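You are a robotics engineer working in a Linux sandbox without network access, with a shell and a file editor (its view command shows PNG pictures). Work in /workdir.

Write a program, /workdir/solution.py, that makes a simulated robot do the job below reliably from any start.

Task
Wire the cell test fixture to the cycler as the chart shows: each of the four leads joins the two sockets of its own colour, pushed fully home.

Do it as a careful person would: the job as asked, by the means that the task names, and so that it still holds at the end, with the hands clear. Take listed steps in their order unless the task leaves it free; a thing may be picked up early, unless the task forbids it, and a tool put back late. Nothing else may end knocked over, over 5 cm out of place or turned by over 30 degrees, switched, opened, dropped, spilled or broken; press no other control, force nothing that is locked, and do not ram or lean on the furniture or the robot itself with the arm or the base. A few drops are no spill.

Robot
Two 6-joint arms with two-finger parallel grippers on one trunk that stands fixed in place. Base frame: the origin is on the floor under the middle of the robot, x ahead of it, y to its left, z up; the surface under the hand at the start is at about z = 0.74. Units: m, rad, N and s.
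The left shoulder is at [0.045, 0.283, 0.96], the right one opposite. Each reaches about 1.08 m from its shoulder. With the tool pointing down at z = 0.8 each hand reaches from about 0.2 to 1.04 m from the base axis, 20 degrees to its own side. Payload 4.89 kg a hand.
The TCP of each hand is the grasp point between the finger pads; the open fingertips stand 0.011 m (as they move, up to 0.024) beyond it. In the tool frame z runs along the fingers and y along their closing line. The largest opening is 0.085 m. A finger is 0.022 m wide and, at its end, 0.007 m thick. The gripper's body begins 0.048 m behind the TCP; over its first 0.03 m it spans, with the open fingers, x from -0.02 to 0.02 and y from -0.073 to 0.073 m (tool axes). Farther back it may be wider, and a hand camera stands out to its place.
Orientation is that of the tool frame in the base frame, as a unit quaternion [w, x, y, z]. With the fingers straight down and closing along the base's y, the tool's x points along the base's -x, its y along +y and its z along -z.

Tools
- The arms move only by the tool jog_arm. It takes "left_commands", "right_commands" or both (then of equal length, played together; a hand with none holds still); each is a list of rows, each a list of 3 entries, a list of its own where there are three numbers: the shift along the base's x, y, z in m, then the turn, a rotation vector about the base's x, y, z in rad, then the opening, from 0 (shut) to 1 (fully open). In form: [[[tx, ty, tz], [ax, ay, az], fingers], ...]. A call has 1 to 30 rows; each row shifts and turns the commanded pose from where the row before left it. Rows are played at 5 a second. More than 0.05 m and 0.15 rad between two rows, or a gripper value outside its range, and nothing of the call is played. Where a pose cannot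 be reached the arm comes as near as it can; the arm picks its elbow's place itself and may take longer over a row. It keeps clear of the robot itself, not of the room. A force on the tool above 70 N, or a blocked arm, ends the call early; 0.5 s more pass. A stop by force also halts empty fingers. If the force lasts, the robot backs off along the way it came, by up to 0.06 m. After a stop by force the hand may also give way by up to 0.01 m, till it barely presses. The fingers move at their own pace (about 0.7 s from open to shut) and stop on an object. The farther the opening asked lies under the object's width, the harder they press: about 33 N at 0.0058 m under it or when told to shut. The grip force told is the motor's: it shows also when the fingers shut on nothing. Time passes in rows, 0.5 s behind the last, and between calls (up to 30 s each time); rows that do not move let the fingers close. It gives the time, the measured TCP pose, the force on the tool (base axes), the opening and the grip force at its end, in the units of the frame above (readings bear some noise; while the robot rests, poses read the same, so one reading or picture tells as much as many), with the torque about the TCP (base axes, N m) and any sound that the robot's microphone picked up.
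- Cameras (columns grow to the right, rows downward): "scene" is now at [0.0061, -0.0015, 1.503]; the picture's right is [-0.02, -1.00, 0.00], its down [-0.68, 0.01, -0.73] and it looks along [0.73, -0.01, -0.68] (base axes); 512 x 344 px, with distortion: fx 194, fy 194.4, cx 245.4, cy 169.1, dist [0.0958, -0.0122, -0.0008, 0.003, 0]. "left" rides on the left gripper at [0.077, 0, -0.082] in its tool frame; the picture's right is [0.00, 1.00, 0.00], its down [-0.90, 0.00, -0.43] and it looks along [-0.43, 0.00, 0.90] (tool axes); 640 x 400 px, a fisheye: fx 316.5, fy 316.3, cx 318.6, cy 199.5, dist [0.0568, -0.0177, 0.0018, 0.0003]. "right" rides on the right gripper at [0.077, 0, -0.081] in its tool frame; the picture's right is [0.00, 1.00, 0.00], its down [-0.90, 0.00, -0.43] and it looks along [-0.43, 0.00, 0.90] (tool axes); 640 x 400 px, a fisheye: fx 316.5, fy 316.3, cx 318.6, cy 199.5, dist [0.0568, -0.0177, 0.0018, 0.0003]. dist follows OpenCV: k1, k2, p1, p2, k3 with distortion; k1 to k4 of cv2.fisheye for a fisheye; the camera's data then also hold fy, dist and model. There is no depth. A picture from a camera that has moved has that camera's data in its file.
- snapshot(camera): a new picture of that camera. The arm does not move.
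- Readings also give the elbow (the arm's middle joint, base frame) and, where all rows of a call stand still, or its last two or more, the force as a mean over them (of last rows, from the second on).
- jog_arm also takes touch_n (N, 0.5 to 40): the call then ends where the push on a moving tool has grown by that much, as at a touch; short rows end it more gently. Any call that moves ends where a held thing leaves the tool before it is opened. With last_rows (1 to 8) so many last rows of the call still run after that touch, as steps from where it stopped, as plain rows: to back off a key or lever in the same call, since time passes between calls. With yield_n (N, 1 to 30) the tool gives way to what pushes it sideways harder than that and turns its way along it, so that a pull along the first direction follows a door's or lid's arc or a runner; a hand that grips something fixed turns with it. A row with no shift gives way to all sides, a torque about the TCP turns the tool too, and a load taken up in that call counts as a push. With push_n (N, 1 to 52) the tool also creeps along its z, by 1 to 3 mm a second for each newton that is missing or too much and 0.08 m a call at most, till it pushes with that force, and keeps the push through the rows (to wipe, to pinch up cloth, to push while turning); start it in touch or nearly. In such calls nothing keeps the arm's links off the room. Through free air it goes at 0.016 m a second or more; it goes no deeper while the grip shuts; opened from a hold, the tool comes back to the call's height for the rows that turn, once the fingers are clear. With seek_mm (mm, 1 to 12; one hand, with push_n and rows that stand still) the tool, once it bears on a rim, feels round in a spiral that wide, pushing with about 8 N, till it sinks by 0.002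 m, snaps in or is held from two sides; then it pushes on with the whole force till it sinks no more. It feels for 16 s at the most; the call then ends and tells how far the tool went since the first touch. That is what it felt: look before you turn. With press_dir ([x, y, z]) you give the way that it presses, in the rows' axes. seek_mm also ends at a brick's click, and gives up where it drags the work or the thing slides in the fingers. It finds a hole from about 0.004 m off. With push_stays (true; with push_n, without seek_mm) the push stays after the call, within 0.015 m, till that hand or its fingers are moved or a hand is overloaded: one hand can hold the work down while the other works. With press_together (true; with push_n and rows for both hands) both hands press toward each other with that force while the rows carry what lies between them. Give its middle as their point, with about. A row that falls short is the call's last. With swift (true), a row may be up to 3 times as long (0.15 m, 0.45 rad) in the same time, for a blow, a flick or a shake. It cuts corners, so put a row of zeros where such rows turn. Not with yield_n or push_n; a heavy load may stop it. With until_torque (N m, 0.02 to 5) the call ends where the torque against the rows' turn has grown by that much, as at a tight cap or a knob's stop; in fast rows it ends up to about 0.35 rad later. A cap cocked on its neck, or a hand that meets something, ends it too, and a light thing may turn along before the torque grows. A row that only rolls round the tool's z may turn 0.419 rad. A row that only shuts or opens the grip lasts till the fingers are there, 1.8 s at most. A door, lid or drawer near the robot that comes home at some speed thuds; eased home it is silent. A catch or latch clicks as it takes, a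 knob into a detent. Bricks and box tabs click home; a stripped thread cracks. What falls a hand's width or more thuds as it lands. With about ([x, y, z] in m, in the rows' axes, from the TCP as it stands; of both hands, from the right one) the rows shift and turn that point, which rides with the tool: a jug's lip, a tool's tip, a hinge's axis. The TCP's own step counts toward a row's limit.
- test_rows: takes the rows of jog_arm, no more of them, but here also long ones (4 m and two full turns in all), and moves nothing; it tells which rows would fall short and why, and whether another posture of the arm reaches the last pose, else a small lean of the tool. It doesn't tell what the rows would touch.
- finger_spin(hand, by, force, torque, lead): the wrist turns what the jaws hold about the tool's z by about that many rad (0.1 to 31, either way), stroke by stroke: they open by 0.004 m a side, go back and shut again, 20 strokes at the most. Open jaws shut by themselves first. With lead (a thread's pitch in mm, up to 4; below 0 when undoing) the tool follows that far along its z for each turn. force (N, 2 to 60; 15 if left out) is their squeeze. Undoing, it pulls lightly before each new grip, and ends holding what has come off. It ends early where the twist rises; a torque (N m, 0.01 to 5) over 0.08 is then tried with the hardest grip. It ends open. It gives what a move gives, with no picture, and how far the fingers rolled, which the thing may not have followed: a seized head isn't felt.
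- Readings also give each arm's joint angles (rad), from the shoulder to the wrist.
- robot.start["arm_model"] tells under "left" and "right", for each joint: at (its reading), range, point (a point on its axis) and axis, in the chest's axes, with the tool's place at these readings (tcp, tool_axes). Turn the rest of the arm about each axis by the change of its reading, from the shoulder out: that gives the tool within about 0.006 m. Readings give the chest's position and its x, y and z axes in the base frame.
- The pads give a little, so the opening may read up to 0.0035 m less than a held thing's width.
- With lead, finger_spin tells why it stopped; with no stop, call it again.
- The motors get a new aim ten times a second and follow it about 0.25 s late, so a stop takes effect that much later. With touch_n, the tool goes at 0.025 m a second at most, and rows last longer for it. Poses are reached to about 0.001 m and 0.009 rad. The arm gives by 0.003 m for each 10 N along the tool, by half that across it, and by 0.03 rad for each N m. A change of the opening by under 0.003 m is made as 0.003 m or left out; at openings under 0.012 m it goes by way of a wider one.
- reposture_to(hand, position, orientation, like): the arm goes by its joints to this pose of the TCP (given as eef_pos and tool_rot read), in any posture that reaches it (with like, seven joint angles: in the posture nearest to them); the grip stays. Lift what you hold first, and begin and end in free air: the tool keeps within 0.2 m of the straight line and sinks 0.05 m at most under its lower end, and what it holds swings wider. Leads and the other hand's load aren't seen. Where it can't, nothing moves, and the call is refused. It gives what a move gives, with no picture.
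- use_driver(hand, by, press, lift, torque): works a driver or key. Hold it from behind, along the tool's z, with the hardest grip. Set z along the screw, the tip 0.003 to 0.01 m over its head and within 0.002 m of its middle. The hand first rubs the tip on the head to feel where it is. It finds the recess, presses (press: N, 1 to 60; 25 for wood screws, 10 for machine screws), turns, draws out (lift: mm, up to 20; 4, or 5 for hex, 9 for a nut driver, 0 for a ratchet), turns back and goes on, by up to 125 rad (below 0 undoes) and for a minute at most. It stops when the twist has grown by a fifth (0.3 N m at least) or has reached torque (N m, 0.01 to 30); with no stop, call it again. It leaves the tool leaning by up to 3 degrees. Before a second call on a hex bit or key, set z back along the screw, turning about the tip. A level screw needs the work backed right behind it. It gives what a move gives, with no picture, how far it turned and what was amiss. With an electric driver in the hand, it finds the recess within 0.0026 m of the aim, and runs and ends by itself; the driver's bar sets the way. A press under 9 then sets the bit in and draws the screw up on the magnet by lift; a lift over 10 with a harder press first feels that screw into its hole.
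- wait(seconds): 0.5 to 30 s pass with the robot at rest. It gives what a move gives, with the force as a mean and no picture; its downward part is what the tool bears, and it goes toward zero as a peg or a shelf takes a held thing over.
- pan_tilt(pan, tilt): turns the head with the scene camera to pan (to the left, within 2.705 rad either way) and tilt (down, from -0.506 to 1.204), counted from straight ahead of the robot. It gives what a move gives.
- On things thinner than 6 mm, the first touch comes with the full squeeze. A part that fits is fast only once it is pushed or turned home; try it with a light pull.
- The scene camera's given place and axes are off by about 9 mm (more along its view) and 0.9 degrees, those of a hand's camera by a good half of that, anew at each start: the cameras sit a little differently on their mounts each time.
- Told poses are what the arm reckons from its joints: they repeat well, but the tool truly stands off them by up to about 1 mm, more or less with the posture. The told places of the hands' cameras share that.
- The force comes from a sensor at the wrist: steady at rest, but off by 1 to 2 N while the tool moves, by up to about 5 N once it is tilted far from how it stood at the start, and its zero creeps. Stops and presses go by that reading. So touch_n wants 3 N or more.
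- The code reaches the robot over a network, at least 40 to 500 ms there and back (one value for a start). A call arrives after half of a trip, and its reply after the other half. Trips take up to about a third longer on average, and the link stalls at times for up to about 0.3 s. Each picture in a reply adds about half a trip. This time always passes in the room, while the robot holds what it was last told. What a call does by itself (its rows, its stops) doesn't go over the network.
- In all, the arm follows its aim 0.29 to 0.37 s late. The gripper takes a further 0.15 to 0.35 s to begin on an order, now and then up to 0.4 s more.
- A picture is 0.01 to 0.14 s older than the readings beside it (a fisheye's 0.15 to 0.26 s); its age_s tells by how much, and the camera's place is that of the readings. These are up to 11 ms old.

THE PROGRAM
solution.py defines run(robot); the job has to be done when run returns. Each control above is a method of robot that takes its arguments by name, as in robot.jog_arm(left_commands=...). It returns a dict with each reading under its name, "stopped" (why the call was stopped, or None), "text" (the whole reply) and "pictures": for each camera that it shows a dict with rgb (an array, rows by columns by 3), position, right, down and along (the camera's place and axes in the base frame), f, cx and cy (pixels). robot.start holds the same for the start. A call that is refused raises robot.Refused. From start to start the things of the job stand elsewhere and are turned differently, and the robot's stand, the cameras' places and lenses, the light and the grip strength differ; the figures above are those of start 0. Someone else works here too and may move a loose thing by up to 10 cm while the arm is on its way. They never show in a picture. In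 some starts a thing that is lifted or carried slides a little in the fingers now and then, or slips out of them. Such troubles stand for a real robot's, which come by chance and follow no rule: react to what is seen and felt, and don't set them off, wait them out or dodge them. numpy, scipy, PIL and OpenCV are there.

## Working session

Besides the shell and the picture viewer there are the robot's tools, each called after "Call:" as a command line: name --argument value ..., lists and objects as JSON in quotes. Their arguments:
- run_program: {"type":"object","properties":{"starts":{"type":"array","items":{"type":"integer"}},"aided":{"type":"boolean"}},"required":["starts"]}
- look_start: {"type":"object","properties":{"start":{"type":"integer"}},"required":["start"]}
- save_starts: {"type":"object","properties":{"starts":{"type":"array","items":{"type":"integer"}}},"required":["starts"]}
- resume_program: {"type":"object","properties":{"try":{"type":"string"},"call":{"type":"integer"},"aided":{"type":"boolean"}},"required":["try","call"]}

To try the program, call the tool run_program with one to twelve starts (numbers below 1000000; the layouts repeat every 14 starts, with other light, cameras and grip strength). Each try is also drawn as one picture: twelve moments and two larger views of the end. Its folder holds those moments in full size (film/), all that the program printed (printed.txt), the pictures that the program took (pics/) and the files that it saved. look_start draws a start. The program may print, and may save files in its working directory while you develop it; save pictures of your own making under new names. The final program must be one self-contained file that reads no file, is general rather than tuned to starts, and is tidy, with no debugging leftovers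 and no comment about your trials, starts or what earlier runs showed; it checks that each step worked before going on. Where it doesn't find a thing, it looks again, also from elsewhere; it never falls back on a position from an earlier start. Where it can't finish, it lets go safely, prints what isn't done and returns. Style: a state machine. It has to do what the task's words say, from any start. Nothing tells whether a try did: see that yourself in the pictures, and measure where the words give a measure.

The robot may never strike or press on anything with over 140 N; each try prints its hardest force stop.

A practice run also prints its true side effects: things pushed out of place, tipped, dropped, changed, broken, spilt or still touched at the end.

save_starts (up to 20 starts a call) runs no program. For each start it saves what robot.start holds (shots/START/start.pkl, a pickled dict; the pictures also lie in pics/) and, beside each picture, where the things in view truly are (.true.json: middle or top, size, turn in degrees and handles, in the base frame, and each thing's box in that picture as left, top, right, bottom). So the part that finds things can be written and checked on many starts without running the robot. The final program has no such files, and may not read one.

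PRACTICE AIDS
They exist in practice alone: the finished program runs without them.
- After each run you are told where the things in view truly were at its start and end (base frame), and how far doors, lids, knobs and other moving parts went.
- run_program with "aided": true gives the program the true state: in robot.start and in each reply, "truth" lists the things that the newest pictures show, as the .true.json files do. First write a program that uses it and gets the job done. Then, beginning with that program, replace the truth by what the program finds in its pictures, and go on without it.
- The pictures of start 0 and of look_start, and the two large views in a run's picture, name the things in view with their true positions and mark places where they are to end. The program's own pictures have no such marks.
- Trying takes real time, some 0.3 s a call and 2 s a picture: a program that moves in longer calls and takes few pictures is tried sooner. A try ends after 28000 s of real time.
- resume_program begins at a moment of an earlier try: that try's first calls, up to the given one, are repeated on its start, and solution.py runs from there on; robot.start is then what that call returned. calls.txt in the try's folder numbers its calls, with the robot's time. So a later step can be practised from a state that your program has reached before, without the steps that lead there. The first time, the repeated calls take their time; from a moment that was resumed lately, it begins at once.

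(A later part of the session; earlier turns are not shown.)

```bash
cd /workdir && cat dev/p5_job.py
```

```text
# ---------------------------------------------------------------- the job

PIN_LENGTH = PIN_TIP - BODY_FRONT
STANDOFF = 0.025
PUSH_FORCES = (22, 30, 30, 30, 30, 30, 34, 38)
FREE_FORCE, FREE_MOMENT, ARM_GIVE = 2.5, 0.2, 0.00012
STILL, PROUD = 0.0006, 0.0022
MAX_PICKS, MAX_LOOKS, MAX_TUGS, MAX_AIMS, MAX_RESEATS = 60, 3, 10, 6, 10


class Job:
    """The state machine: each state is a method that returns the next one, or None at the end."""

    def __init__(self, robot):
        self.arms = {hand: Arm(robot, hand) for hand in HANDS}
        self.arm = self.arms["right"]
        self.bench = self.overview = None
        self.colour = self.target = self.plug = None
        self.grasp = self.grip = self.hole = self.unloaded = None
        self.stuck = self.clearing = False
        self.standing = {}
        self.picks = self.looks = self.aims = 0
        self.failures, self.unseen, self.pinches = [], [], []
        self.reseats, self.clearings, self.tugs = collections.Counter(), collections.Counter(), collections.Counter()
        self.unchecked, self.not_home = set(), set()

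    def run(self):
        state = self.survey
        while state:
            state = state()

    # -- helpers

    @property
    def panel(self):
        return self.bench.panels[self.target]

    def height(self, above):
        return (self.bench.z if self.bench else BENCH_Z) + above

    def travel(self, pose):
        return self.arm.travel(pose, self.height(0.135))

    def park(self, arm):
        if not arm.parked:
            arm.parked = arm.travel(Pose([0.47, 0.47 * SIDE[arm.hand], self.height(0.26)], attitude(0.0, 0.0)), self.height(0.135))

    def use(self, hand):
        """Gives the room over the bench to one arm."""
        for arm in self.arms.values():
            if arm.hand != hand:
                self.park(arm)
        self.arm = self.arms[hand]

    def other_hand(self):
        return next(hand for hand in HANDS if hand != self.arm.hand)

    def look_over(self, attempt):
        """A picture of the whole bench; further attempts are made by the other hand, and from farther out."""
        if attempt:
            self.use(self.other_hand())
        centre = self.bench.middle + [-0.09, SIDE[self.arm.hand] * (0.05 + 0.08 * attempt), -SOCKET_HEIGHT]
        self.travel(looking_at(centre, 0.0, np.radians(5), 0.38))
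        self.arm.set_fingers(WIDE)
        self.overview = self.arm.look()
        return self.overview

    def land(self, pose):
        """Lowers the fingers till they touch; how far above the pose they did, or None if that was not the bench."""
        arm = self.arm
        arm.move(pose.shifted(HOVER * UP), pose.shifted(0.02 * UP), step=0.02)
        arm.move(pose.shifted(-0.0035 * UP), step=0.003, touch_n=4)
        offset = arm.pose.position - pose.position
        return offset[2] if offset[2] < 0.005 and np.linalg.norm(offset[:2]) < 0.004 else None

    def fail(self, reason):
        """Notes a failed pick, so that the next choice prefers another plug or another way."""
        print(f"{self.colour} plug: {reason}")
        self.failures.append(self.grasp.plug)

    def tries(self, plug):
        return sum(other.colour == plug.colour and np.linalg.norm(other.middle - plug.middle) < 0.02 for other in self.failures)

    def plan(self, arm, view, plug, plugs):
        return plan_grasp(self.bench, arm, view, plug, [other for other in plugs if other is not plug], self.tries(plug))

    def best_way(self, view, plug, plugs, clearing):
        """The cheapest way to deal with a plug, as (cost, hand, grasp); without a grasp it is drawn out by its cord."""
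        target, loose_lead = self.bench.socket_for(plug), len(self.bench.open_sockets(plug.colour)) == 2
        ways = [(11.0 + 2.0 * self.tugs[plug.colour], None, None)]
        for arm in self.arms.values():
            grasp = self.plan(arm, view, plug, plugs)
            if grasp is not None:
                relay = not (grasp.direct and arm.hand == target) and not clearing
                cost = grasp.cost + 4.0 * relay * (grasp.direct + loose_lead) + 5.0 * self.tries(plug)
                ways.append((cost + 0.5 * (arm is not self.arm) - 3.0 * arm.spare_reach(grasp.pose), arm.hand, grasp))
        return min(ways, key=lambda way: way[0])

    def loose_plugs(self, view, centre, half):
        return [plug for colour in COLOURS if self.bench.open_sockets(colour) for plug in self.bench.find_plugs(view, colour, centre, half)]

    def holds_plug(self):
        return 0.011 < self.arm.gap < 0.0148

    def holds_plug_askew(self):
        """Whether the fingers hold a plug by its corners, or together with a cord."""
        return 0.0148 <= self.arm.gap < 0.0215

    def at_socket(self, grip, out):
        """The tool's pose that holds a plug so far out from home."""
        return grip.tool_pose(self.hole + (PIN_LENGTH - out) * self.panel.inward, self.panel.yaw)

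    def above_socket(self):
        return self.at_socket(USUAL_GRIP, 0.004).shifted(0.025 * UP)

    def carry_to(self, pose):
        """Lifts the plug a little, keeps it off the panels and lowers it to a pose; gives up if the lead stays taut."""
        arm, cruise = self.arm, self.height(0.095)
        for _ in range(3):
            lifted = arm.pose.at_height(cruise)
            back = max(0.0, 0.075 - self.bench.depth(lifted.position))
            way = [lifted] + ([lifted.shifted(-back * self.panel.inward)] if back > 0.005 else [])
            if arm.move(*way, pose.at_height(cruise), pose, touch_n=9):
                return True
            if arm.gap < 0.002 or np.linalg.norm(arm.force) > 4.0:
                break
        return False

    def forget_seat(self):
        self.bench.seated.discard((self.target, self.colour))
        self.standing.pop((self.target, self.colour), None)

    def depth_in(self):
        """How deep the pin's tip is in the socket, by the arm's reading."""
        return (self.grip.tip(self.arm.pose) - self.hole) @ self.panel.inward

    def binding(self, pivot):
        """The side force and the moment with which the socket tries to bring the pin into line."""
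        arm, inward = self.arm, self.panel.inward
        force = arm.force - self.unloaded[0]
        moment = arm.torque - self.unloaded[1] - np.cross(pivot - arm.pose.position, force)
        return force - (force @ inward) * inward, moment - (moment @ inward) * inward

    # -- states

    def survey(self):
        """Each hand finds its panel, and calibrates its camera on the sockets."""
        panels = {}
        for hand in HANDS:
            self.use(hand)
            for side, back in ((0.15, 0.0), (0.25, 0.08), (0.05, 0.08), (0.15, -0.06)):
                self.travel(looking_at(np.array([0.87 - back, SIDE[hand] * side, self.height(SOCKET_HEIGHT)]), 0.0, np.radians(28), 0.42))
                rows = [panel for _, panel in find_panels(self.arm.look())]
                if len(rows) < 2:
                    continue
                panel = max(rows, key=lambda row: SIDE[hand] * row.middle[1])
                views = []
                for yaw, tilt, distance in ((0, 30, 0.32), (-40, 25, 0.23), (0, 8, 0.23), (0, 33, 0.21), (40, 25, 0.23)):
                    self.arm.move(looking_at(panel.middle, panel.yaw + np.radians(yaw), np.radians(tilt), distance))
                    views.append(self.arm.look())
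                result = calibrate(views, panel)
                if result:
                    self.arm.mount, panels[hand] = result
                    break
            else:
                print(f"The sockets on the {hand} were not found.")
                return self.finish
        self.bench = Bench(panels)
        return self.choose

    def choose(self):
        """Looks over the bench and decides on the next plug, its socket and the hand that takes it.

        Every lead gets one end seated, from the panels outward, before any is drawn across the bench. The second
        ends follow from the bench's edge inward, so that no swinging loop sweeps a loose plug over that edge;
        one that would be hemmed in while it waits is moved away from the panel beforehand.
        """
        bench = self.bench
        ends = {colour: len(bench.open_sockets(colour)) for colour in COLOURS if self.tugs[colour] < MAX_TUGS}
        most = max(ends.values(), default=0)
        if most == 0 or self.picks >= MAX_PICKS:
            return self.inspect
        view = self.look_over(self.looks)
        plugs = self.loose_plugs(view, bench.middle - [0.1, 0.0, 0.0], 0.48)
        due = [colour for colour in ends if ends[colour] == most]
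        self.unseen = [colour for colour in (self.unseen if self.looks else due) if all(plug.colour != colour for plug in plugs)]
        if self.unseen:
            self.colour, self.plug, self.looks = self.unseen[0], None, (self.looks + 1) % MAX_LOOKS
            return self.choose if self.looks else self.tug
        must_wait = most == 2 or any(bench.depth(plug.middle) > 0.17 for plug in plugs)
        options = []
        for plug in plugs:
            crowded = ends.get(plug.colour) == 1 and bench.crowding(plug.middle) > 0.03 and self.clearings[plug.colour] < 2
            if crowded or plug.colour in due:
                rank = -100.0 if crowded else (60.0 if most == 2 else -200.0) * bench.depth(plug.middle)
                cost, hand, grasp = self.best_way(view, plug, plugs, crowded and must_wait)
                options.append((rank + cost, plug, hand, grasp, crowded and must_wait))
        _, self.plug, hand, self.grasp, self.clearing = min(options, key=lambda option: option[0])
        self.colour, self.target, self.looks = self.plug.colour, bench.socket_for(self.plug), 0
        self.clearings[self.colour] += self.clearing
        if self.grasp is None:
            return self.tug
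        self.picks += 1
        self.use(hand)
        return self.approach

    def tug(self):
        """Drags a lead by its cord, to free a plug that is hidden, hemmed in or hanging over the edge."""
        print(f"{self.colour} plug: it does not lie free, so it is drawn out by its cord")
        self.tugs[self.colour] += 1
        view = self.overview if self.plug else self.look_over(0)
        plan = plan_tug(self.bench, self.arms.values(), view, self.colour, self.plug, self.pinches)
        if plan is None:
            self.use(self.other_hand())
            return self.choose
        arm, pinch, end = plan
        self.use(arm.hand)
        self.pinches.append(pinch.place([0.0, 0.0, FINGER_TIP]))
        self.unchecked = set(self.bench.seated)
        arm.opening = AJAR
        if self.travel(pinch.shifted(HOVER * UP)) and self.land(pinch) is not None:
            arm.jog(arm.rows(0.001 * UP))
            arm.set_fingers(SHUT)
            arm.move(arm.pose.shifted(0.025 * UP), end.shifted(0.025 * UP), end.shifted(0.012 * UP), step=0.01, touch_n=6)
            arm.set_fingers(AJAR)
        return self.choose

    def approach(self):
        """Hovers over the plug and corrects the grasp from close by, until plug and hand agree."""
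        self.arm.opening = AJAR
        for attempt in range(4):
            hover = self.grasp.pose.shifted(HOVER * UP)
            if not (self.travel(hover) if attempt == 0 else self.arm.move(hover)):
                self.fail("its place was not reached")
                return self.choose
            view, old = self.arm.look(), self.grasp.plug
            plugs = self.loose_plugs(view, old.middle, 0.07)
            same = [plug for plug in plugs if plug.colour == old.colour and np.linalg.norm(plug.middle - old.middle) < 0.02]
            if not same:
                self.fail("it is not where it was seen")
                return self.choose
            grasp = self.plan(self.arm, view, same[0], plugs)
            if grasp is None:
                self.fail("there is no room for the fingers")
                return self.choose
            swing = np.linalg.norm(self.grasp.pose.turn_to(grasp.pose))
            self.grasp = grasp
            if swing < 0.4:
                break
        return self.take

    def take(self):
        """Lowers the fingers to the bench beside the plug and shuts them, above any cord that lies there."""
        arm, grasp = self.arm, self.grasp
        self.unchecked = set(self.bench.seated)
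        touched = self.land(grasp.landing)
        if touched is None:
            self.fail("the fingers met something above the bench")
            return self.choose
        raised = max(touched + 0.0012, 0.0035 if grasp.cluttered else -np.inf)
        if grasp.landing is grasp.pose:
            arm.jog(arm.rows((raised - touched) * UP))
        else:
            arm.move(grasp.landing.shifted(raised * UP), grasp.pose.shifted(raised * UP), step=0.005, touch_n=6)
        arm.set_fingers(SHUT)
        if self.holds_plug_askew() and raised < 0.003:
            arm.set_fingers(AJAR)
            arm.jog(arm.rows((0.004 - raised) * UP))
            arm.set_fingers(SHUT)
        if not (self.holds_plug() or self.holds_plug_askew()):
            self.fail(f"the fingers shut to {1000 * arm.gap:.1f} mm")
            arm.set_fingers(AJAR)
            return self.choose
        self.grip, self.aims = grasp.grip, 0
        self.grip.middle += arm.pose.axes.T @ ((grasp.pose.position[2] - arm.pose.position[2]) * UP)
        if grasp.retreat:
            arm.move(arm.pose.shifted(0.002 * UP - grasp.retreat * heading(grasp.plug.yaw)), touch_n=9)
        direct = grasp.direct and self.target == arm.hand and not self.clearing
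        return self.carry if direct and self.holds_plug() else self.relay

    def relay(self):
        """Lays the plug where the hand that serves its socket can grasp it well."""
        if self.arm.gap > 0.002:
            pose = plan_resting_place(self.bench, self.overview, self.grasp, self.arm, self.arms[self.target], self.clearing)
            if pose is None:
                self.fail("there is no free place for it")
            elif not self.carry_to(pose.shifted(0.016 * UP)):
                self.fail("the carry ended early")
        return self.set_down

    def set_down(self):
        """Lowers whatever the fingers hold to the bench, and lets go."""
        arm = self.arm
        if arm.gap > 0.002:
            here = arm.pose
            if here.position[2] > self.height(0.05):
                here = here.shifted(-max(0.0, 0.085 - self.bench.depth(here.position)) * self.panel.inward)
                arm.move(here, touch_n=9)
            arm.move(here.at_height(self.height(0.02)), step=0.004, touch_n=4)
        arm.set_fingers(AJAR)
        return self.choose

    def carry(self):
        """Brings the plug before its socket."""
        self.hole = self.panel.socket(self.colour)
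        if self.carry_to(self.at_socket(self.grip, PIN_LENGTH + STANDOFF)) and self.holds_plug():
            return self.aim
        self.fail("the carry ended early")
        return self.set_down

    def aim(self):
        """Measures the plug in the fingers and the hole in one picture, and lines them up."""
        arm, panel = self.arm, self.panel
        self.aims += 1
        view = arm.look()
        hidden = lookalikes(view, self.colour, panel, arm.pose, arm.gap)
        grip = fit_grip(view, self.colour, arm.pose, self.grip, hidden) if self.holds_plug() else None
        if grip is None or self.aims > MAX_AIMS:
            self.fail("it is not seen in the fingers" if grip is None else "it does not go in")
            return self.relay
        hole = find_hole(view, panel, self.colour)
        self.grip, self.hole = grip, panel.socket(self.colour) if hole is None else hole
        home = self.at_socket(grip, 0.0)
        if self.bench.housing_gap(home.place(HAND_POINTS)).min() < 0.001 or not arm.reaches(home) or not grip.is_firm():
            self.fail("it has slid too far in the fingers")
            return self.relay
        pose = self.at_socket(grip, PIN_LENGTH + STANDOFF)
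        swing = np.linalg.norm(arm.pose.turn_to(pose))
        if self.aims < MAX_AIMS and (swing > 0.08 or np.linalg.norm(pose.position - arm.pose.position) > 0.005):
            arm.move(pose, touch_n=9)
            return self.aim
        return self.enter

    def enter(self):
        """Feeds the pin into the hole with a light push, feeling round for it if it meets the rim."""
        arm, inward = self.arm, self.panel.inward
        near = self.at_socket(self.grip, PIN_LENGTH + 0.005)
        arm.move(near, step=0.008, touch_n=9)
        if np.linalg.norm(arm.pose.position - near.position) > 0.0005:
            arm.move(near, touch_n=9)
        self.unloaded = arm.force, arm.torque
        arm.jog(arm.rows(0.013 * inward, step=0.0015), touch_n=10)
        if self.depth_in() < 0.005 and self.holds_plug():
            arm.jog(arm.rows() * 3, push_n=12, seek_mm=3 + self.aims, press_dir=inward.tolist())
        if self.depth_in() > 0.003 and self.holds_plug():
            return self.push
        print(f"{self.colour} plug: the pin missed the hole")
        return self.withdraw

    def push(self):
        """Pushes the plug home, shifting and turning it the way the socket asks wherever it binds."""
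        arm, inward = self.arm, self.panel.inward
        shift, rotation = np.zeros(3), arm.pose.turn_to(self.at_socket(self.grip, 0.0))
        for force in PUSH_FORCES:
            before = self.depth_in()
            pivot = self.hole + 0.5 * before * inward
            rows = arm.rows(shift / 2, rotation / 2) * 2 + arm.rows() * 3
            arm.jog(rows, push_n=force, press_dir=inward.tolist(), about=(pivot - arm.pose.position).tolist())
            (side, moment), depth = self.binding(pivot), self.depth_in()
            shift = ARM_GIVE * np.clip(side, -10.0, 10.0) * (np.abs(side) > FREE_FORCE)
            rotation = np.radians(2) * np.clip(moment / 0.4, -1.0, 1.0) * (np.abs(moment) > FREE_MOMENT)
            settled = force > PUSH_FORCES[0] and depth - before < STILL and not rotation.any()
            if arm.gap < 0.011 or depth > PIN_LENGTH + 0.005 or (settled and depth > PIN_LENGTH - 0.0035):
                break
        if arm.gap > 0.011 and depth < PIN_LENGTH - 0.007:
            print(f"{self.colour} plug: it does not go deeper")
            return self.withdraw
        arm.set_fingers(AJAR)
        arm.move(arm.pose.shifted(0.02 * UP), self.above_socket(), step=0.02)
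        return self.check

    def withdraw(self):
        """Draws the plug straight back, to aim anew."""
        self.forget_seat()
        self.unchecked = set(self.bench.seated)
        self.arm.move(self.arm.pose.shifted(-(STANDOFF + self.depth_in()) * self.panel.inward), step=0.005)
        return self.aim

    def check(self):
        """Looks at a released plug: it is home once it lies flush and a push from a fresh grip has not moved it."""
        arm, socket = self.arm, (self.target, self.colour)
        view = arm.look()
        out = standing_out(view, self.panel, self.colour, lookalikes(view, self.colour, self.panel, arm.pose, arm.gap))
        self.unchecked.discard(socket)
        self.not_home.discard(socket)
        if out is None:
            print(f"{self.colour} plug: it is not in its socket on the {self.target}")
            self.forget_seat()
            return self.choose
        self.bench.seated.add(socket)
        moved = abs(out - self.standing.get(socket, np.inf)) > STILL
        self.standing[socket], self.stuck = out, out > PROUD and not moved
        if (moved or out > PROUD) and self.reseats[socket] < MAX_RESEATS:
            return self.reseat
        if out > PROUD:
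            self.not_home.add(socket)
        return self.choose

    def reseat(self):
        """Takes a fresh grip on a plug in its socket, to push it again or, if it is stuck, to put it in afresh."""
        arm, socket = self.arm, (self.target, self.colour)
        self.reseats[socket] += 1
        self.grip, self.aims = USUAL_GRIP, 0
        pose = self.at_socket(self.grip, max(self.standing[socket], 0.0))
        if arm.move(pose.shifted(0.02 * UP), pose, step=0.005, touch_n=6):
            self.unloaded = arm.force, arm.torque
            arm.set_fingers(SHUT)
            if arm.gap > 0.011 and self.stuck:
                print(f"{self.colour} plug: it sticks {1000 * self.standing[socket]:.1f} mm short of home")
                return self.withdraw
            if arm.gap > 0.011:
                return self.push
            arm.set_fingers(AJAR)
        arm.move(self.above_socket())
        return self.check

    def inspect(self):
        """Visits each plug that may have been disturbed since it was last checked."""
        waiting = self.unchecked & self.bench.seated
        if not waiting:
            return self.finish
        self.target, self.colour = min(waiting, key=lambda socket: (socket[0] != self.arm.hand, self.bench.panels[socket[0]].socket(socket[1])[1]))
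        self.use(self.target)
        self.arm.opening, self.hole = AJAR, self.panel.socket(self.colour)
        self.travel(self.above_socket())
        return self.check

    def finish(self):
        """Lets go, clears the bench of both hands and reports."""
        for arm in (self.arm, *self.arms.values()):
            if arm.opening == SHUT:
                arm.set_fingers(AJAR)
            self.park(arm)
        home = self.bench.seated - self.not_home if self.bench else set()
        missing = [f"{colour} on the {hand}" for colour in COLOURS for hand in HANDS if (hand, colour) not in home]
        print("Not done: " + ", ".join(missing) + "." if missing else "All four leads are plugged in and pushed home.")


def run(robot):
    Job(robot).run()
```

```bash
cd /workdir && cat dev/p4_motion.py
```

```text
# ---------------------------------------------------------------- the arms

MAX_GAP = 0.085
WIDE, AJAR, SHUT = MAX_GAP, 0.028, 0.0
CAMERA_AT, CAMERA_ALONG = np.array([0.0769, 0.0, -0.0815]), np.array([-0.43, 0.0, 0.903])

# The hand with its fingers ajar, as slices in tool axes: (z, x from, x to, half width in y).
HAND_SLICES = ((0.0243, -0.011, 0.011, 0.021), (0.017, -0.011, 0.011, 0.028), (0.002, -0.011, 0.011, 0.028),
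               (-0.012, -0.015, 0.015, 0.028), (-0.022, -0.016, 0.016, 0.047), (-0.035, -0.02, 0.02, 0.053),
               (-0.048, -0.02, 0.02, 0.06), (-0.063, -0.02, 0.02, 0.069), (-0.08, -0.02, 0.02, 0.069),
               (-0.095, -0.04, 0.04, 0.042), (-0.083, -0.058, -0.02, 0.02), (-0.082, 0.06, 0.09, 0.017),
               (-0.1, 0.04, 0.1, 0.017))
HAND_POINTS = np.array([[x, y, z] for z, first, last, half in HAND_SLICES
                        for x in np.linspace(first, last, 4) for y in np.linspace(-half, half, 9)])


def looking_at(target, yaw, tilt, distance):
    """The tool's pose that puts a target in the middle of the hand's picture."""
    axes = attitude(yaw, tilt)
    return Pose(target - axes @ (CAMERA_AT + distance * CAMERA_ALONG), axes)


class Arm:
    """One arm with its gripper and camera."""

    def __init__(self, robot, hand):
        self.robot, self.hand = robot, hand
        self.reading = robot.start
        self.opening = WIDE
        self.mount = np.zeros(6)
        self.parked = False
        # The camera's told place and the arm's reading differ by a steady shift; pictures follow the reading.
        self.camera_shift = self.pose.place(CAMERA_AT) - robot.start["pictures"][hand]["position"]
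        model = robot.start["arm_model"][hand]
        points, axes = np.array(model["point"]), np.array(model["axis"])
        lateral = axes[1]
        self.base = points[0] + np.array(robot.start["chest position"])
        self.offset = (points[6] - points[0]) @ lateral
        self.links = sum(np.linalg.norm(np.cross(points[b] - points[a], lateral)) for a, b in ((1, 3), (3, 4)))
        self.wrist, self.flange = abs((points[6] - points[5]) @ axes[5]), abs((model["tcp"] - points[5]) @ axes[6])

    @property
    def pose(self):
        w, x, y, z = self.reading[f"{self.hand}_tool_rot"]
        return Pose(self.reading[f"{self.hand}_eef_pos"], Rotation.from_quat([x, y, z, w]).as_matrix())

    @property
    def gap(self):
        return self.reading[f"{self.hand}_finger_gap"]

    @property
    def force(self):
        return np.array(self.reading[f"{self.hand}_force"])

    @property
    def torque(self):
        return np.array(self.reading[f"{self.hand}_torque"])

    def spare_reach(self, pose):
        """How much farther the arm could stretch at a pose; negative if it is out of reach."""
        wrist = pose.position - self.flange * pose.axes[:, 2] - self.base
        swing = np.arctan2(wrist[1], wrist[0]) - np.arcsin(self.offset / np.hypot(wrist[0], wrist[1]))
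        if abs(wrap(pose.yaw - swing)) > 2.8:
            return -1.0
        lateral = heading(swing + np.pi / 2)
        link = np.cross(pose.axes[:, 2], lateral)
        return self.links - np.linalg.norm(np.cross(wrist - self.wrist * link / np.linalg.norm(link), lateral))

    def reaches(self, pose):
        return self.spare_reach(pose) > 0.012

    def jog(self, rows, **options):
        """Plays rows; whether they ran to their end."""
        self.parked = False
        for first in range(0, len(rows), 30):
            self.reading = self.robot.jog_arm(**{f"{self.hand}_commands": rows[first:first + 30]}, **options)
            if self.reading["stopped"]:
                return False
        return True

    def rows(self, shift=np.zeros(3), rotation=np.zeros(3), step=0.04):
        count = max(1, int(np.ceil(max(np.linalg.norm(shift) / step, np.linalg.norm(rotation) / 0.12))))
        return [[(shift / count).tolist(), (rotation / count).tolist(), self.opening / MAX_GAP]] * count

    def move(self, *poses, step=0.04, **options):
        """Goes straight from pose to pose and settles; whether it came to the last one."""
        rows, here = [], self.pose
        for pose in poses:
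            legs = [pose]
            yaws = [wrap(end.yaw + 0.4 * SIDE[self.hand]) for end in (here, pose)]
            if abs(yaws[1] - yaws[0]) > 2.5:
                legs.insert(0, Pose((here.position + pose.position) / 2, turn((yaws[1] - yaws[0]) / 2 * UP) @ here.axes))
            for leg in legs:
                rows += self.rows(leg.position - here.position, here.turn_to(leg), step)
                here = leg
        return self.jog(rows + self.rows(), **options) and np.linalg.norm(self.pose.position - here.position) < 0.008

    def travel(self, pose, height):
        """Goes to a pose, crossing the bench no lower than a height."""
        here = self.pose
        way = [here.at_height(height)] if here.position[2] < height - 0.005 else []
        way += [pose.at_height(height)] if pose.position[2] < height - 0.005 else []
        return self.move(*way, pose)

    def set_fingers(self, opening):
        self.opening = opening
        self.jog(self.rows())

    def look(self):
        picture = self.robot.snapshot(camera=self.hand)["pictures"][self.hand]
        return View({**picture, "position": picture["position"] + self.camera_shift}, self.mount)


# ---------------------------------------------------------------- planning

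HOVER = 0.065
CLEAN = 0.02


class Grasp:
    """A way to take a plug; it is direct if the plug can then go straight into a socket."""

    def __init__(self, plug, bench_z, along=GRIP_ALONG, twist=0.0, tilt=GRIP_TILT, lean=0.0):
        self.plug, self.along, self.twist, self.tilt, self.lean = plug, along, twist, tilt, lean
        axes = attitude(plug.yaw + twist, tilt, lean)
        half = AJAR / 2 + FINGER_END
        drop = FINGER_HALF * abs(axes[2, 0]) + half * abs(axes[2, 1]) - FINGER_TIP * axes[2, 2]
        z = bench_z + drop + 0.001
        point = plug.point(along)
        self.pose = Pose(point + axes[:, 2] * (z - point[2]) / axes[2, 2], axes)
        self.direct = abs(twist) < 1.0 and lean == 0.0 and along == GRIP_ALONG
        self.cost = (0.0 if self.direct else 4.0) + 2.5 * abs(np.sin(twist)) + (abs(twist) > 1.0) \
            + 3.0 * abs(tilt - GRIP_TILT) + 6.0 * abs(lean) + 60.0 * abs(along - GRIP_ALONG)
        self.cluttered, self.landing, self.retreat = False, self.pose, 0.0

    def slid(self, distance):
        """The grasp's pose, moved along the plug toward its pin."""
        return self.pose.shifted(distance * heading(self.plug.yaw))

    @property
    def grip(self):
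        point = self.pose.axes.T @ (self.plug.point(self.along) - self.pose.position)
        return Grip(point - self.along * attitude(0.0, self.tilt)[0], self.tilt)


def clutter(view, plug, along):
    """The share of the mat that is covered where the fingers close on a plug."""
    points, a, b = plane_grid(plug.point(along) - 0.003 * UP, heading(plug.yaw), heading(plug.yaw + np.pi / 2), 0.021, 0.001)
    own = np.vstack([BODY, RELIEF]) @ turn(plug.yaw * UP).T + plug.middle
    clear_of_plug = outside(view.project(points).reshape(-1, 2), hull(view.project(own))).reshape(a.shape) > 1.5
    zone = (abs(a) <= FINGER_HALF + 0.001) & (abs(b) > BODY_HALF + 0.002) & clear_of_plug
    return float((view.sample(view.maps["mat"], points)[zone] < 0.5).mean())


def plan_grasp(bench, arm, view, plug, others, tries):
    """The cheapest grasp of a plug that this arm reaches and that keeps clear of everything, or None.

    Where a cord crosses the plug, the fingers land on free mat ahead or behind and comb the cord away;
    a cord over the pin is shed by drawing the plug back before it is lifted. Each further try lands elsewhere.
    """
    def has_room(pose):
        if not (arm.reaches(pose) and arm.reaches(pose.shifted(HOVER * UP))):
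            return False
        points = pose.place(HAND_POINTS)
        loose = [segment_gap(points, other.point(RELIEF_END), other.point(BODY_FRONT)).min() for other in others]
        return bench.fixed_gap(points) > 0.004 and min(loose, default=1.0) > 0.008

    twists = np.radians([0, 10, -10, 20, -20, 30, -30])
    cluttered = {along: clutter(view, plug, along) > CLEAN for along in (GRIP_ALONG, -0.019, 0.004)}
    grasps = [Grasp(plug, bench.z, along, twist, tilt, lean) for along in cluttered
              for twist in np.r_[twists, wrap(twists + np.pi)] for tilt in (GRIP_TILT, np.radians(6), np.radians(18))
              for lean in np.radians([0] if cluttered[along] else [0, 8, -8, 16, -16])]
    grasp = next((grasp for grasp in sorted(grasps, key=lambda grasp: grasp.cost) if has_room(grasp.pose)), None)
    if grasp is None:
        return None
    slide = 0.0
    grasp.cluttered = cluttered[grasp.along]
    if grasp.cluttered:
        slides = [0.0] + [slide for slide in np.arange(-0.04, 0.061, 0.01) if abs(slide) > 0.005 and has_room(grasp.slid(slide))]
        slides.sort(key=lambda slide: clutter(view, plug, grasp.along + slide) + max(0.6 * slide, -1.5 * slide))
        slide = slides[2 * tries % len(slides)]
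        grasp.landing = grasp.slid(slide)
        grasp.cost += 3.0
    if (slide < 0 or clutter(view, plug, 0.018) > CLEAN) and has_room(grasp.slid(-0.035)) \
            and bench.housing_gap(plug.point(RELIEF_END - 0.05)) > 0:
        grasp.retreat = 0.035
    return grasp


def plan_resting_place(bench, view, grasp, carrier, taker, lasting):
    """The tool's pose that lays a plug on free mat, where the taker can grasp it directly; None if there is none.

    A plug that is to wait there while others are seated goes where it will not be crowded.
    """
    plug = grasp.plug
    free = np.maximum(view.maps["mat"], 0.7 * view.maps[plug.colour])
    best, best_cost = None, np.inf
    for back, side in itertools.product(np.arange(0.075, 0.2, 0.015), np.arange(-0.24, 0.241, 0.015)):
        place = np.array([bench.middle[0] - back, bench.middle[1] + side, plug.middle[2]])
        crowding = 100.0 * bench.crowding(place) if lasting else 0.0
        for yaw in {plug.yaw + grasp.twist - np.pi * (abs(grasp.twist) > 1.0), *np.radians([-75, -40, 0, 40, 75])}:
            swing = wrap(yaw - plug.yaw - grasp.twist + np.pi * (abs(grasp.twist) > 1.0))
            cost = 10.0 * np.linalg.norm(place - plug.middle) + 0.4 * abs(swing) + crowding
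            if cost > best_cost or np.linalg.norm(place - plug.middle) < 0.035:
                continue
            rotation = turn(swing * UP)
            pose = Pose(place + rotation @ (grasp.pose.position - plug.middle), rotation @ grasp.pose.axes)
            again = Grasp(Plug(plug.colour, place, yaw, 1.0), bench.z).pose
            if min(carrier.spare_reach(pose), taker.spare_reach(again)) < 0.03:
                continue
            if min(bench.fixed_gap(end.place(HAND_POINTS)) for end in (pose, again)) < 0.015:
                continue
            points, a, b = plane_grid(place, heading(yaw), heading(yaw + np.pi / 2), 0.046, 0.002)
            covered = 1.0 - view.sample(free, points)
            cost += 30.0 * (covered[np.maximum(abs(a), abs(b)) < 0.035].mean() + covered[(a > 0) & (abs(b) < 0.009)].mean())
            if cost < best_cost:
                best, best_cost = pose, cost
    return best


def find_pinches(bench, view, colour):
    """Places where a cord lies on the mat with room for the fingers, each as (place, direction, clutter near it)."""
    step = 0.001
    centre = np.array([bench.middle[0] - 0.17, bench.middle[1], bench.z + CORD_RADIUS])
    points = plane_grid(centre, heading(0), heading(np.pi / 2), 0.42, step)[0][:, 270:-270]
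    rgb, mat = view.sample(view.rgb, points), view.sample(view.maps["mat"], points)
    tints = (LEAD_RGB - MAT_RGB) / np.linalg.norm(LEAD_RGB - MAT_RGB, axis=1)[:, None]
    offsets, _, _ = plane_grid(np.zeros(3), heading(0), heading(np.pi / 2), 0.036, step)
    yaws, scores, clutters, strongest = np.radians(np.arange(0, 180, 12)), [], [], 0.0
    for yaw in yaws:
        a, b = abs(offsets @ heading(yaw)), abs(offsets @ heading(yaw + np.pi / 2))
        zones = (a < 0.013) & (b < 0.0015), (a < 0.013) & (b > 0.006) & (b < 0.022), (a < 0.02) & (b > 0.008) & (b < 0.03)
        cord, sides, around = [(zone / zone.sum()).astype(np.float32) for zone in zones]
        contrast = cv2.filter2D(rgb, -1, cord - sides) @ tints.T
        room = cv2.filter2D(mat, -1, sides, borderType=cv2.BORDER_CONSTANT) > 0.95
        scores.append(contrast.max(-1) * (contrast.argmax(-1) == COLOURS.index(colour)) * room)
        clutters.append(1.0 - cv2.filter2D(mat, -1, around))
        strongest = np.maximum(strongest, contrast.max(-1))
    best, which = np.max(scores, axis=0), np.argmax(scores, axis=0)
    good = (best > 50) & (best == cv2.dilate(best, np.ones((5, 5), np.uint8))) & (bench.depth(points) > 0.05)
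    good &= best > 0.85 * cv2.dilate(strongest, np.ones((15, 15), np.uint8))
    for hand in set(HANDS) - set(bench.open_sockets(colour)):
        good &= np.linalg.norm(points - bench.panels[hand].socket(colour), axis=-1) > 0.13
    return [(points[row, column], yaws[which[row, column]], clutters[which[row, column]][row, column])
            for row, column in np.argwhere(good)]


def plan_tug(bench, arms, view, colour, plug, earlier):
    """How to drag a lead by its cord, so that a plug that cannot be grasped comes to lie on free mat.

    If that plug was not made out, it is a lump of the lead's colour or, failing that, hangs over the bench's edge.
    Returns (arm, pose of the pinch, pose at the drag's end), or None. Places pinched earlier are shunned.
    """
    pinches = find_pinches(bench, view, colour)
    if not pinches:
        return None
    lumps = [lump for lump in bench.find_lumps(view, colour, bench.middle - [0.1, 0.0, 0.0], 0.48, 0.0052)
             if not bench.is_seated_plug(view, colour, lump)]
    outermost = max((place for place, _, _ in pinches), key=bench.depth)
    source = plug.middle if plug else lumps[0] if lumps else outermost - [0.1, 0.0, 0.0]

    def pinch_cost(pinch):
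        place, yaw, near = pinch
        distance, aside = np.linalg.norm(place - source), abs((place - source) @ heading(yaw + np.pi / 2))
        repeats = sum(np.linalg.norm(place - other) < 0.025 for other in earlier)
        return 10.0 * distance + 20.0 * aside + 40.0 * near + 2.0 * repeats + 100.0 * (distance < 0.045)

    free = np.maximum(view.maps["mat"], view.maps[colour])
    goals = [np.array([bench.middle[0] - back, bench.middle[1] + side, source[2]])
             for back in np.arange(0.11, 0.21, 0.015) for side in np.arange(-0.28, 0.281, 0.02)]
    covers = [1.0 - view.sample(free, plane_grid(goal, heading(0), heading(np.pi / 2), 0.03, 0.002)[0]).mean() for goal in goals]
    for place, yaw, _ in sorted(pinches, key=pinch_cost):
        pull = (place - source) / np.linalg.norm(place - source)
        costs = [10.0 * np.linalg.norm(goal - source) + 15.0 * np.linalg.norm(np.cross(goal - source, pull))
                 + 20.0 * cover + 40.0 * bench.crowding(goal) + 100.0 * ((goal - source) @ pull < 0.05)
                 for goal, cover in zip(goals, covers)]
        options = []
        for arm, axes in itertools.product(arms, (attitude(yaw, 0.0), attitude(yaw + np.pi, 0.0))):
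            pinch = Pose([place[0], place[1], bench.z + FINGER_TIP + 0.001], axes)
            end = pinch.shifted(goals[np.argmin(costs)] - source)
            reach = min(arm.spare_reach(pose.shifted(rise * UP)) for pose in (pinch, end) for rise in (0.0, HOVER))
            if reach > 0.02 and min(bench.fixed_gap(pose.place(HAND_POINTS)) for pose in (pinch, end)) > 0.008:
                options.append((abs(pinch.yaw) - 5.0 * reach, arm, pinch, end))
        if options:
            return min(options, key=lambda option: option[0])[1:]
    return None
```

```bash
cd /workdir && cat dev/p1_vision.py dev/p2_calib.py
```

```text
"""Wire the cell test fixture to the cycler: four leads, each between the two sockets of its colour."""
import collections
import itertools

import cv2
import numpy as np
from scipy.optimize import least_squares
from scipy.spatial.transform import Rotation

COLOURS = ("red", "black", "blue", "yellow")
HANDS = ("left", "right")
SIDE = {"left": 1.0, "right": -1.0}
UP = np.array([0.0, 0.0, 1.0])
BENCH_Z = 0.74

# A banana plug, along its axis from its middle (m): strain relief, square body, pin.
RELIEF_END, BODY_REAR, BODY_FRONT, PIN_TIP = -0.0326, -0.0222, 0.0125, 0.0295
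BODY_HALF, BODY_ROUNDING, PIN_RADIUS, CORD_RADIUS = 0.00645, 0.0019, 0.002, 0.00175

# A panel holds a level row of four coloured discs, each round a hole.
SOCKET_PITCH, SOCKET_HEIGHT, DISC_RADIUS = 0.05, 0.046, 0.011

# An envelope that holds either housing, from the middle of its socket row and from the bench.
HOUSING_INNER, HOUSING_OUTER, HOUSING_HEIGHT = 0.11, 0.19, 0.103

MAT_RGB = np.array([100.0, 180.0, 143.0])
LEAD_RGB = np.array([[215.0, 45.0, 45.0], [35.0, 40.0, 40.0], [50.0, 110.0, 215.0], [240.0, 215.0, 60.0]])


def heading(yaw):
    return np.array([np.cos(yaw), np.sin(yaw), 0.0])


def wrap(angle):
    return (angle + np.pi) % (2 * np.pi) - np.pi


def ramp(value, low, high):
    return np.clip((value - low) / (high - low), 0.0, 1.0)


def turn(vector):
    return Rotation.from_rotvec(vector).as_matrix()


# ---------------------------------------------------------------- pictures

class View:
    """One picture of a hand's fisheye camera, with its geometry and colour maps."""

    def __init__(self, picture, mount=np.zeros(6)):
        axes = np.array([picture["right"], picture["down"], picture["along"]], float).T
        u, _, vt = np.linalg.svd(axes)
        self.told = (np.array(picture["position"], float), u @ vt)
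        self.focal = np.array([picture["f"], picture["fy"]])
        self.centre = np.array([picture["cx"], picture["cy"]])
        self.dist = np.array(picture["dist"], float)
        self.set_mount(mount)
        self.rgb = self.balance(np.asarray(picture["rgb"], np.float32))
        self.maps = self.colour_maps(self.rgb)

    def set_mount(self, mount):
        """Corrects the told pose by a shift and a turn, both in the camera's own axes."""
        position, axes = self.told
        self.position = position + axes @ mount[:3]
        self.axes = axes @ turn(mount[3:])

    @staticmethod
    def balance(rgb):
        """Evens out brightness and colour cast by the bench mat."""
        r, g, b = rgb[..., 0], rgb[..., 1], rgb[..., 2]
        mat = (g > 1.3 * r) & (g > 1.08 * b) & (g > 70)
        if mat.sum() < 2000:
            return rgb
        return (rgb * (MAT_RGB / np.median(rgb[mat], axis=0))).astype(np.float32)

    @staticmethod
    def colour_maps(rgb):
        smooth = cv2.GaussianBlur(rgb, (0, 0), 0.6)
        r, g, b = smooth[..., 0], smooth[..., 1], smooth[..., 2]
        top = np.maximum(np.maximum(r, g), b)
        spread = top - np.minimum(np.minimum(r, g), b)
        scale = top + 15.0
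        return {
            "red": ramp((r - np.maximum(g, b)) / scale, 0.05, 0.35) * ramp(np.minimum(g - b, g - 0.55 * r) / scale, 0.14, 0.04),
            "yellow": (ramp((np.minimum(r, g) - b) / scale, 0.03, 0.2)
                       * ramp(r / (g + 1), 0.7, 0.88) * ramp(g / (r + 1), 0.5, 0.7)),
            "blue": ramp((b - g) / scale, 0.03, 0.2) * ramp((b - r) / scale, 0.25, 0.45),
            "black": ramp(top, 115.0, 75.0) * ramp(spread, 42.0, 20.0),
            "grey": ramp(spread / scale, 0.3, 0.16) * ramp(top, 60.0, 95.0),
            "mat": ramp((g - r) / scale, 0.16, 0.3) * ramp((g - b) / scale, 0.0, 0.1) * ramp(top, 30.0, 55.0),
        }

    def distort(self, angle):
        square = angle * angle
        k = self.dist
        return 1 + square * (k[0] + square * (k[1] + square * (k[2] + square * k[3])))

    def project(self, points):
        local = (np.asarray(points, float) - self.position) @ self.axes
        radius = np.hypot(local[..., 0], local[..., 1]) + 1e-12
        angle = np.arctan2(radius, local[..., 2])
        return self.centre + self.focal * local[..., :2] * (angle * self.distort(angle) / radius)[..., None]

    def ray(self, pixels):
        flat = (np.asarray(pixels, float) - self.centre) / self.focal
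        radius = np.hypot(flat[..., 0], flat[..., 1]) + 1e-12
        angle = radius
        for _ in range(8):
            angle = radius / self.distort(angle)
        local = np.concatenate([flat * (np.sin(angle) / radius)[..., None], np.cos(angle)[..., None]], -1)
        return local @ self.axes.T

    def on_plane(self, pixels, point, normal):
        rays = self.ray(pixels)
        return self.position + rays * (((point - self.position) @ normal) / (rays @ normal))[..., None]

    def sample(self, image, points):
        """Values of an image where the points appear; zero outside the picture."""
        pixels = self.project(points).astype(np.float32)
        grid = pixels.reshape(-1, pixels.shape[-2], 2)
        values = cv2.remap(image, grid, None, cv2.INTER_LINEAR, borderValue=0)
        return values.reshape(pixels.shape[:-1] + image.shape[2:])


# ---------------------------------------------------------------- sockets

class Panel:
    """A row of four sockets; yaw is the direction in which a plug goes in."""

    def __init__(self, middle, yaw, order):
        self.middle, self.yaw, self.order = np.array(middle, float), yaw, tuple(order)

    @property
    def inward(self):
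        return heading(self.yaw)

    @property
    def across(self):
        return heading(self.yaw + np.pi / 2)

    def slot(self, index):
        return self.middle + (index - 1.5) * SOCKET_PITCH * self.across

    def socket(self, colour):
        return self.slot(self.order.index(colour))

    def circle(self, centre, radius, count=24):
        angles = np.arange(count) * 2 * np.pi / count
        return centre + radius * (np.cos(angles)[:, None] * self.across + np.sin(angles)[:, None] * UP)


def disc_scores(view, panel, centre):
    """How much a place looks like a disc of each colour on a grey panel."""
    inside, outside = panel.circle(centre, 0.62 * DISC_RADIUS), panel.circle(centre, 1.3 * DISC_RADIUS)
    surround = view.sample(view.maps["grey"], outside).mean()
    return np.array([view.sample(view.maps[colour], inside).mean() for colour in COLOURS]) * surround


def find_panels(view):
    """All socket rows in a picture as (score, panel), best first."""
    level = np.array([0.0, 0.0, BENCH_Z + SOCKET_HEIGHT])
    blobs = []
    for colour in ("red", "yellow", "blue"):
        count, _, stats, centres = cv2.connectedComponentsWithStats((view.maps[colour] > 0.5).astype(np.uint8))
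        for area, pixel in zip(stats[1:, cv2.CC_STAT_AREA], centres[1:]):
            if area < 15 or view.ray(pixel)[2] > -0.1:
                continue
            place = view.on_plane(pixel, level, UP)
            full = np.pi * (DISC_RADIUS * view.focal[0] / np.linalg.norm(place - view.position)) ** 2
            if 0.2 * full < area < 1.8 * full:
                blobs.append((colour, place))
    rows = []
    for (colour_a, a), (colour_b, b) in itertools.combinations(blobs, 2):
        if b[1] < a[1]:
            a, b = b, a
        steps = np.linalg.norm(b - a) / SOCKET_PITCH
        count = int(round(steps))
        yaw = np.arctan2(b[1] - a[1], b[0] - a[0]) - np.pi / 2
        if colour_a == colour_b or not 1 <= count <= 3 or abs(steps / count - 1) > 0.15 or abs(yaw) > 0.7:
            continue
        for first in range(4 - count):
            places = [a + (b - a) * (index - first) / count for index in range(4)]
            panel = Panel(np.mean(places, axis=0), yaw, COLOURS)
            table = np.array([disc_scores(view, panel, place) for place in places])
            order = max(itertools.permutations(range(4)), key=lambda o: table[range(4), o].sum())
            panel.order = tuple(COLOURS[index] for index in order)
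            rows.append((table[range(4), order].mean(), panel))
    found = []
    for score, panel in sorted(rows, key=lambda row: -row[0]):
        if score > 0.8 and all(np.linalg.norm(panel.middle - other.middle) > 0.15 for _, other in found):
            found.append((score, panel))
    return found


def plane_grid(centre, first, second, half, step):
    """Points of a square patch; columns run along first, rows along second."""
    ticks = np.arange(-round(half / step), round(half / step) + 1) * step
    a, b = np.meshgrid(ticks, ticks)
    return centre + a[..., None] * first + b[..., None] * second, a, b


def disc_pixel(view, panel, colour):
    """Where the middle of a socket's disc appears, or None if the disc is not seen whole."""
    centre = panel.socket(colour)
    for _ in range(6):
        points, a, b = plane_grid(centre, panel.across, UP, 0.0145, 0.0005)
        weight = view.sample(view.maps[colour], points) * (np.hypot(a, b) < 0.0145)
        if weight.sum() < 300:
            return None
        weight = np.maximum(weight, np.hypot(a, b) < 0.005)
        centre = (points * weight[..., None]).sum((0, 1)) / weight.sum()
    whole = view.sample(view.maps[colour], panel.circle(centre, 0.7 * DISC_RADIUS)).mean() > 0.85
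    framed = view.sample(view.maps["grey"], panel.circle(centre, 1.3 * DISC_RADIUS)).mean() > 0.85
    return view.project(centre) if whole and framed else None


def calibrate(views, panel):
    """Fits the camera's mount and the panel's place to views of the sockets from several sides.

    Returns (mount, panel), or None if too few sockets were seen or they disagree.
    """
    sightings = []
    for view in views:
        near = [row for _, row in find_panels(view) if np.linalg.norm(row.middle - panel.middle) < 0.03]
        for colour in COLOURS:
            pixel = disc_pixel(view, near[0] if near else panel, colour)
            if pixel is not None:
                sightings.append((view, colour, pixel))
    if len(sightings) < 12:
        return None
    spread = np.array([0.004] * 3 + [0.008] * 3)

    def misfit(x):
        row = Panel(x[6:9], x[9], panel.order)
        for view in views:
            view.set_mount(x[:6])
        errors = [(view.project(row.socket(colour)) - pixel) / 0.5 for view, colour, pixel in sightings]
        return np.concatenate(errors + [x[:6] / spread, [(x[8] - BENCH_Z - SOCKET_HEIGHT) / 0.002]])

    fit = least_squares(misfit, np.r_[np.zeros(6), panel.middle, panel.yaw], x_scale=0.01, loss="soft_l1", f_scale=2.0)
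    if np.median(np.abs(misfit(fit.x))) > 2.5:
        return None
    return fit.x[:6], Panel(fit.x[6:9], fit.x[9], panel.order)


# ---------------------------------------------------------------- plugs on the bench

def section(along, radius, count=12):
    angles = (np.arange(count) + 0.5) * 2 * np.pi / count
    return np.c_[np.full(count, along), radius * np.cos(angles), radius * np.sin(angles)]


def rounded_box(low, high, radius):
    """Points whose convex hull is a box with rounded edges."""
    outward = np.array([step for step in itertools.product((0, 1), repeat=3) if any(step)], float)
    outward /= np.linalg.norm(outward, axis=1)[:, None]
    middle, half = (np.array(high) + low) / 2, (np.array(high) - low) / 2
    return np.vstack([middle + signs * (half - radius + radius * outward) for signs in itertools.product((-1, 1), repeat=3)])


BODY = rounded_box([BODY_REAR, -BODY_HALF, -BODY_HALF], [BODY_FRONT, BODY_HALF, BODY_HALF], BODY_ROUNDING)
RIBBED_END = rounded_box([BODY_REAR, -0.0066, -0.0066], [-0.017, 0.0066, 0.0066], BODY_ROUNDING)
FRONT_END = rounded_box([0.004, -BODY_HALF, -BODY_HALF], [BODY_FRONT, BODY_HALF, BODY_HALF], BODY_ROUNDING)
RELIEF = np.vstack([section(RELIEF_END, 0.0028), section(RELIEF_END + 0.0007, 0.0032), section(BODY_REAR, 0.0046)])
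CORD = np.vstack([section(RELIEF_END - 0.01, 0.0028), section(RELIEF_END, 0.0028)])
PIN = np.vstack([section(BODY_FRONT, PIN_RADIUS), section(PIN_TIP, PIN_RADIUS)])


class Plug:
    """A plug lying on the bench; yaw is the direction of its pin."""

    def __init__(self, colour, middle, yaw, score):
        self.colour, self.middle, self.yaw, self.score = colour, middle, yaw, score

    def point(self, along):
        return self.middle + along * heading(self.yaw)


def outline(shape, corners):
    """Soft mask of the convex hull of points given in pixels."""
    mask = np.zeros(shape, np.uint8)
    hull = cv2.convexHull(np.round(corners * 16).astype(np.int32))
    cv2.fillConvexPoly(mask, hull, 1, cv2.LINE_8, 4)
    return mask


def plug_template(yaw, slant, step):
    """Weights on the colour map and on the grey map for a plug seen from a slanted direction."""
    size = 2 * int(0.042 / step) + 1

    def draw(part):
        points = part @ turn(yaw * UP).T
        return outline((size, size), (points[:, :2] - points[:, 2:] * slant) / step + size // 2)

    body, relief, pin = draw(BODY), draw(RELIEF), draw(PIN)
    solid = body | relief
    rim = cv2.dilate(body, np.ones((2 * int(0.003 / step) + 1,) * 2, np.uint8)) & ~solid & 1
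    pin &= ~solid & 1
    on_colour = solid / solid.sum() - 0.8 * rim / rim.sum() - 0.15 * pin / max(pin.sum(), 1)
    return on_colour.astype(np.float32), (0.25 * pin / max(pin.sum(), 1)).astype(np.float32)


def fit_plug(view, colour, seed, yaws, reach, step):
    """The best place and direction for a plug near the seed."""
    ray = seed - view.position
    points, _, _ = plane_grid(seed, heading(0), heading(np.pi / 2), int(0.042 / step) * step + reach, step)
    coloured, grey = view.sample(view.maps[colour], points), view.sample(view.maps["grey"], points)
    best = Plug(colour, seed, 0.0, -np.inf)
    for yaw in yaws:
        on_colour, on_grey = plug_template(yaw, ray[:2] / ray[2], step)
        scores = cv2.matchTemplate(coloured, on_colour, cv2.TM_CCORR) + cv2.matchTemplate(grey, on_grey, cv2.TM_CCORR)
        _, score, _, (column, row) = cv2.minMaxLoc(scores)
        if score > best.score:
            shift = np.array([column - len(scores) // 2, row - len(scores) // 2, 0]) * step
            best = Plug(colour, seed + shift, wrap(yaw), score)
    return best


def segment_gap(points, start, end):
    """Distance from each point to a line segment."""
    span = end - start
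    share = np.clip((points - start) @ span / (span @ span), 0.0, 1.0)
    return np.linalg.norm(points - start - share[..., None] * span, axis=-1)


class Bench:
    """The work surface, the two panels (by the hand that serves each) and the plugs already seated."""

    def __init__(self, panels):
        self.panels = panels
        self.middle = np.mean([panel.middle for panel in panels.values()], axis=0)
        self.z = self.middle[2] - SOCKET_HEIGHT
        self.seated = set()

    def open_sockets(self, colour):
        return [hand for hand in HANDS if (hand, colour) not in self.seated]

    def depth(self, points):
        """How far points lie in front of the panels."""
        return np.min([(panel.middle - points) @ panel.inward for panel in self.panels.values()], axis=0)

    def housing_gap(self, points):
        """Distance from each point to the nearer of the two housings; negative inside."""
        gaps = []
        for hand, panel in self.panels.items():
            offset = points - panel.middle
            outward = SIDE[hand] * (offset @ panel.across)
            sides = np.stack([-(offset @ panel.inward), outward - HOUSING_OUTER, -HOUSING_INNER - outward,
                              points[..., 2] - self.z - HOUSING_HEIGHT], -1)
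            gaps.append(np.linalg.norm(np.maximum(sides, 0), axis=-1) + np.minimum(sides.max(-1), 0))
        return np.min(gaps, axis=0)

    def fixed_gap(self, points):
        """Distance from the points to the housings and the seated plugs."""
        gap = self.housing_gap(points).min()
        for hand, colour in self.seated:
            socket, inward = self.panels[hand].socket(colour), self.panels[hand].inward
            gap = min(gap, segment_gap(points, socket, socket - 0.045 * inward).min() - 0.007)
        return gap

    def crowding(self, point):
        """How far a place lies within the strips before the panels where seated plugs and their cords hang."""
        return max(0.0, min(0.13 - self.depth(point), abs(point[1] - self.middle[1]) - 0.035))

    def socket_for(self, plug):
        """The hand whose panel takes a plug: where its socket is open, and best on the side where its cord lies."""
        return min(self.open_sockets(plug.colour), key=lambda hand: np.linalg.norm(self.panels[hand].middle - plug.point(-0.15)))

    def is_seated_plug(self, view, colour, place):
        """Whether what seems to lie on the bench is a seated plug in the line of sight."""
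        panels = [self.panels[hand] for hand in HANDS if (hand, colour) in self.seated]
        bodies = [panel.socket(colour) - out * panel.inward for panel in panels for out in (0.016, 0.035)]
        return any(segment_gap(body, view.position, place) < 0.015 for body in bodies)

    def find_lumps(self, view, colour, centre, half, radius):
        """Places on the mat, within a square round the centre, where a colour fills a radius; thickest first."""
        step = 0.001
        points, _, _ = plane_grid(np.r_[centre[:2], self.z + BODY_HALF], heading(0), heading(np.pi / 2), half, step)
        coloured = (view.sample(view.maps[colour], points) > 0.5).astype(np.uint8)
        coloured = cv2.morphologyEx(coloured, cv2.MORPH_CLOSE, np.ones((3, 3), np.uint8))
        thickness = cv2.distanceTransform(coloured, cv2.DIST_L2, 5) * step
        near_mat = cv2.blur(view.sample(view.maps["mat"], points), (41, 41)) > 0.3
        _, patches, stats, _ = cv2.connectedComponentsWithStats((thickness > radius).astype(np.uint8))
        thick = (thickness > radius) & (stats[patches, cv2.CC_STAT_AREA] < 2000) & near_mat
        seeds, strength = points[thick], thickness[thick]
        keep = (self.housing_gap(seeds) > 0.002) & (self.depth(seeds) > -0.04)
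        lumps = []
        while keep.any() and len(lumps) < 16:
            lumps.append(seeds[np.argmax(strength * keep)])
            keep &= np.linalg.norm(seeds - lumps[-1], axis=1) > 0.02
        return lumps

    def find_plugs(self, view, colour, centre, half):
        """Loose plugs of a colour that lie on the mat within a square round the centre, best first."""
        rough = [fit_plug(view, colour, lump, np.radians(np.arange(0, 360, 10)), 0.02, 0.001)
                 for lump in self.find_lumps(view, colour, centre, half, 0.0035)]
        plugs = [fit_plug(view, colour, plug.middle, plug.yaw + np.radians(np.arange(-8, 9, 1.6)), 0.003, 0.0005)
                 for plug in rough if plug.score > 0.6]
        found = []
        for plug in sorted(plugs, key=lambda plug: -plug.score):
            body = plug.point(-0.0035)
            if plug.score < 0.7 or self.is_seated_plug(view, colour, plug.middle):
                continue
            if all(segment_gap(body, other.point(RELIEF_END - 0.01), other.point(PIN_TIP)) > 0.009 for other in found):
                sides, _, across = plane_grid(body, heading(plug.yaw), heading(plug.yaw + np.pi / 2), 0.02, 0.002)
                mat = view.sample(view.maps["mat"], sides)
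                beside = mat[across > 0.009].mean(), mat[across < -0.009].mean()
                if min(beside) > 0.12 or (max(beside) > 0.3 and plug.score > 0.95):
                    found.append(plug)
        return found[:len(self.open_sockets(colour))]
```

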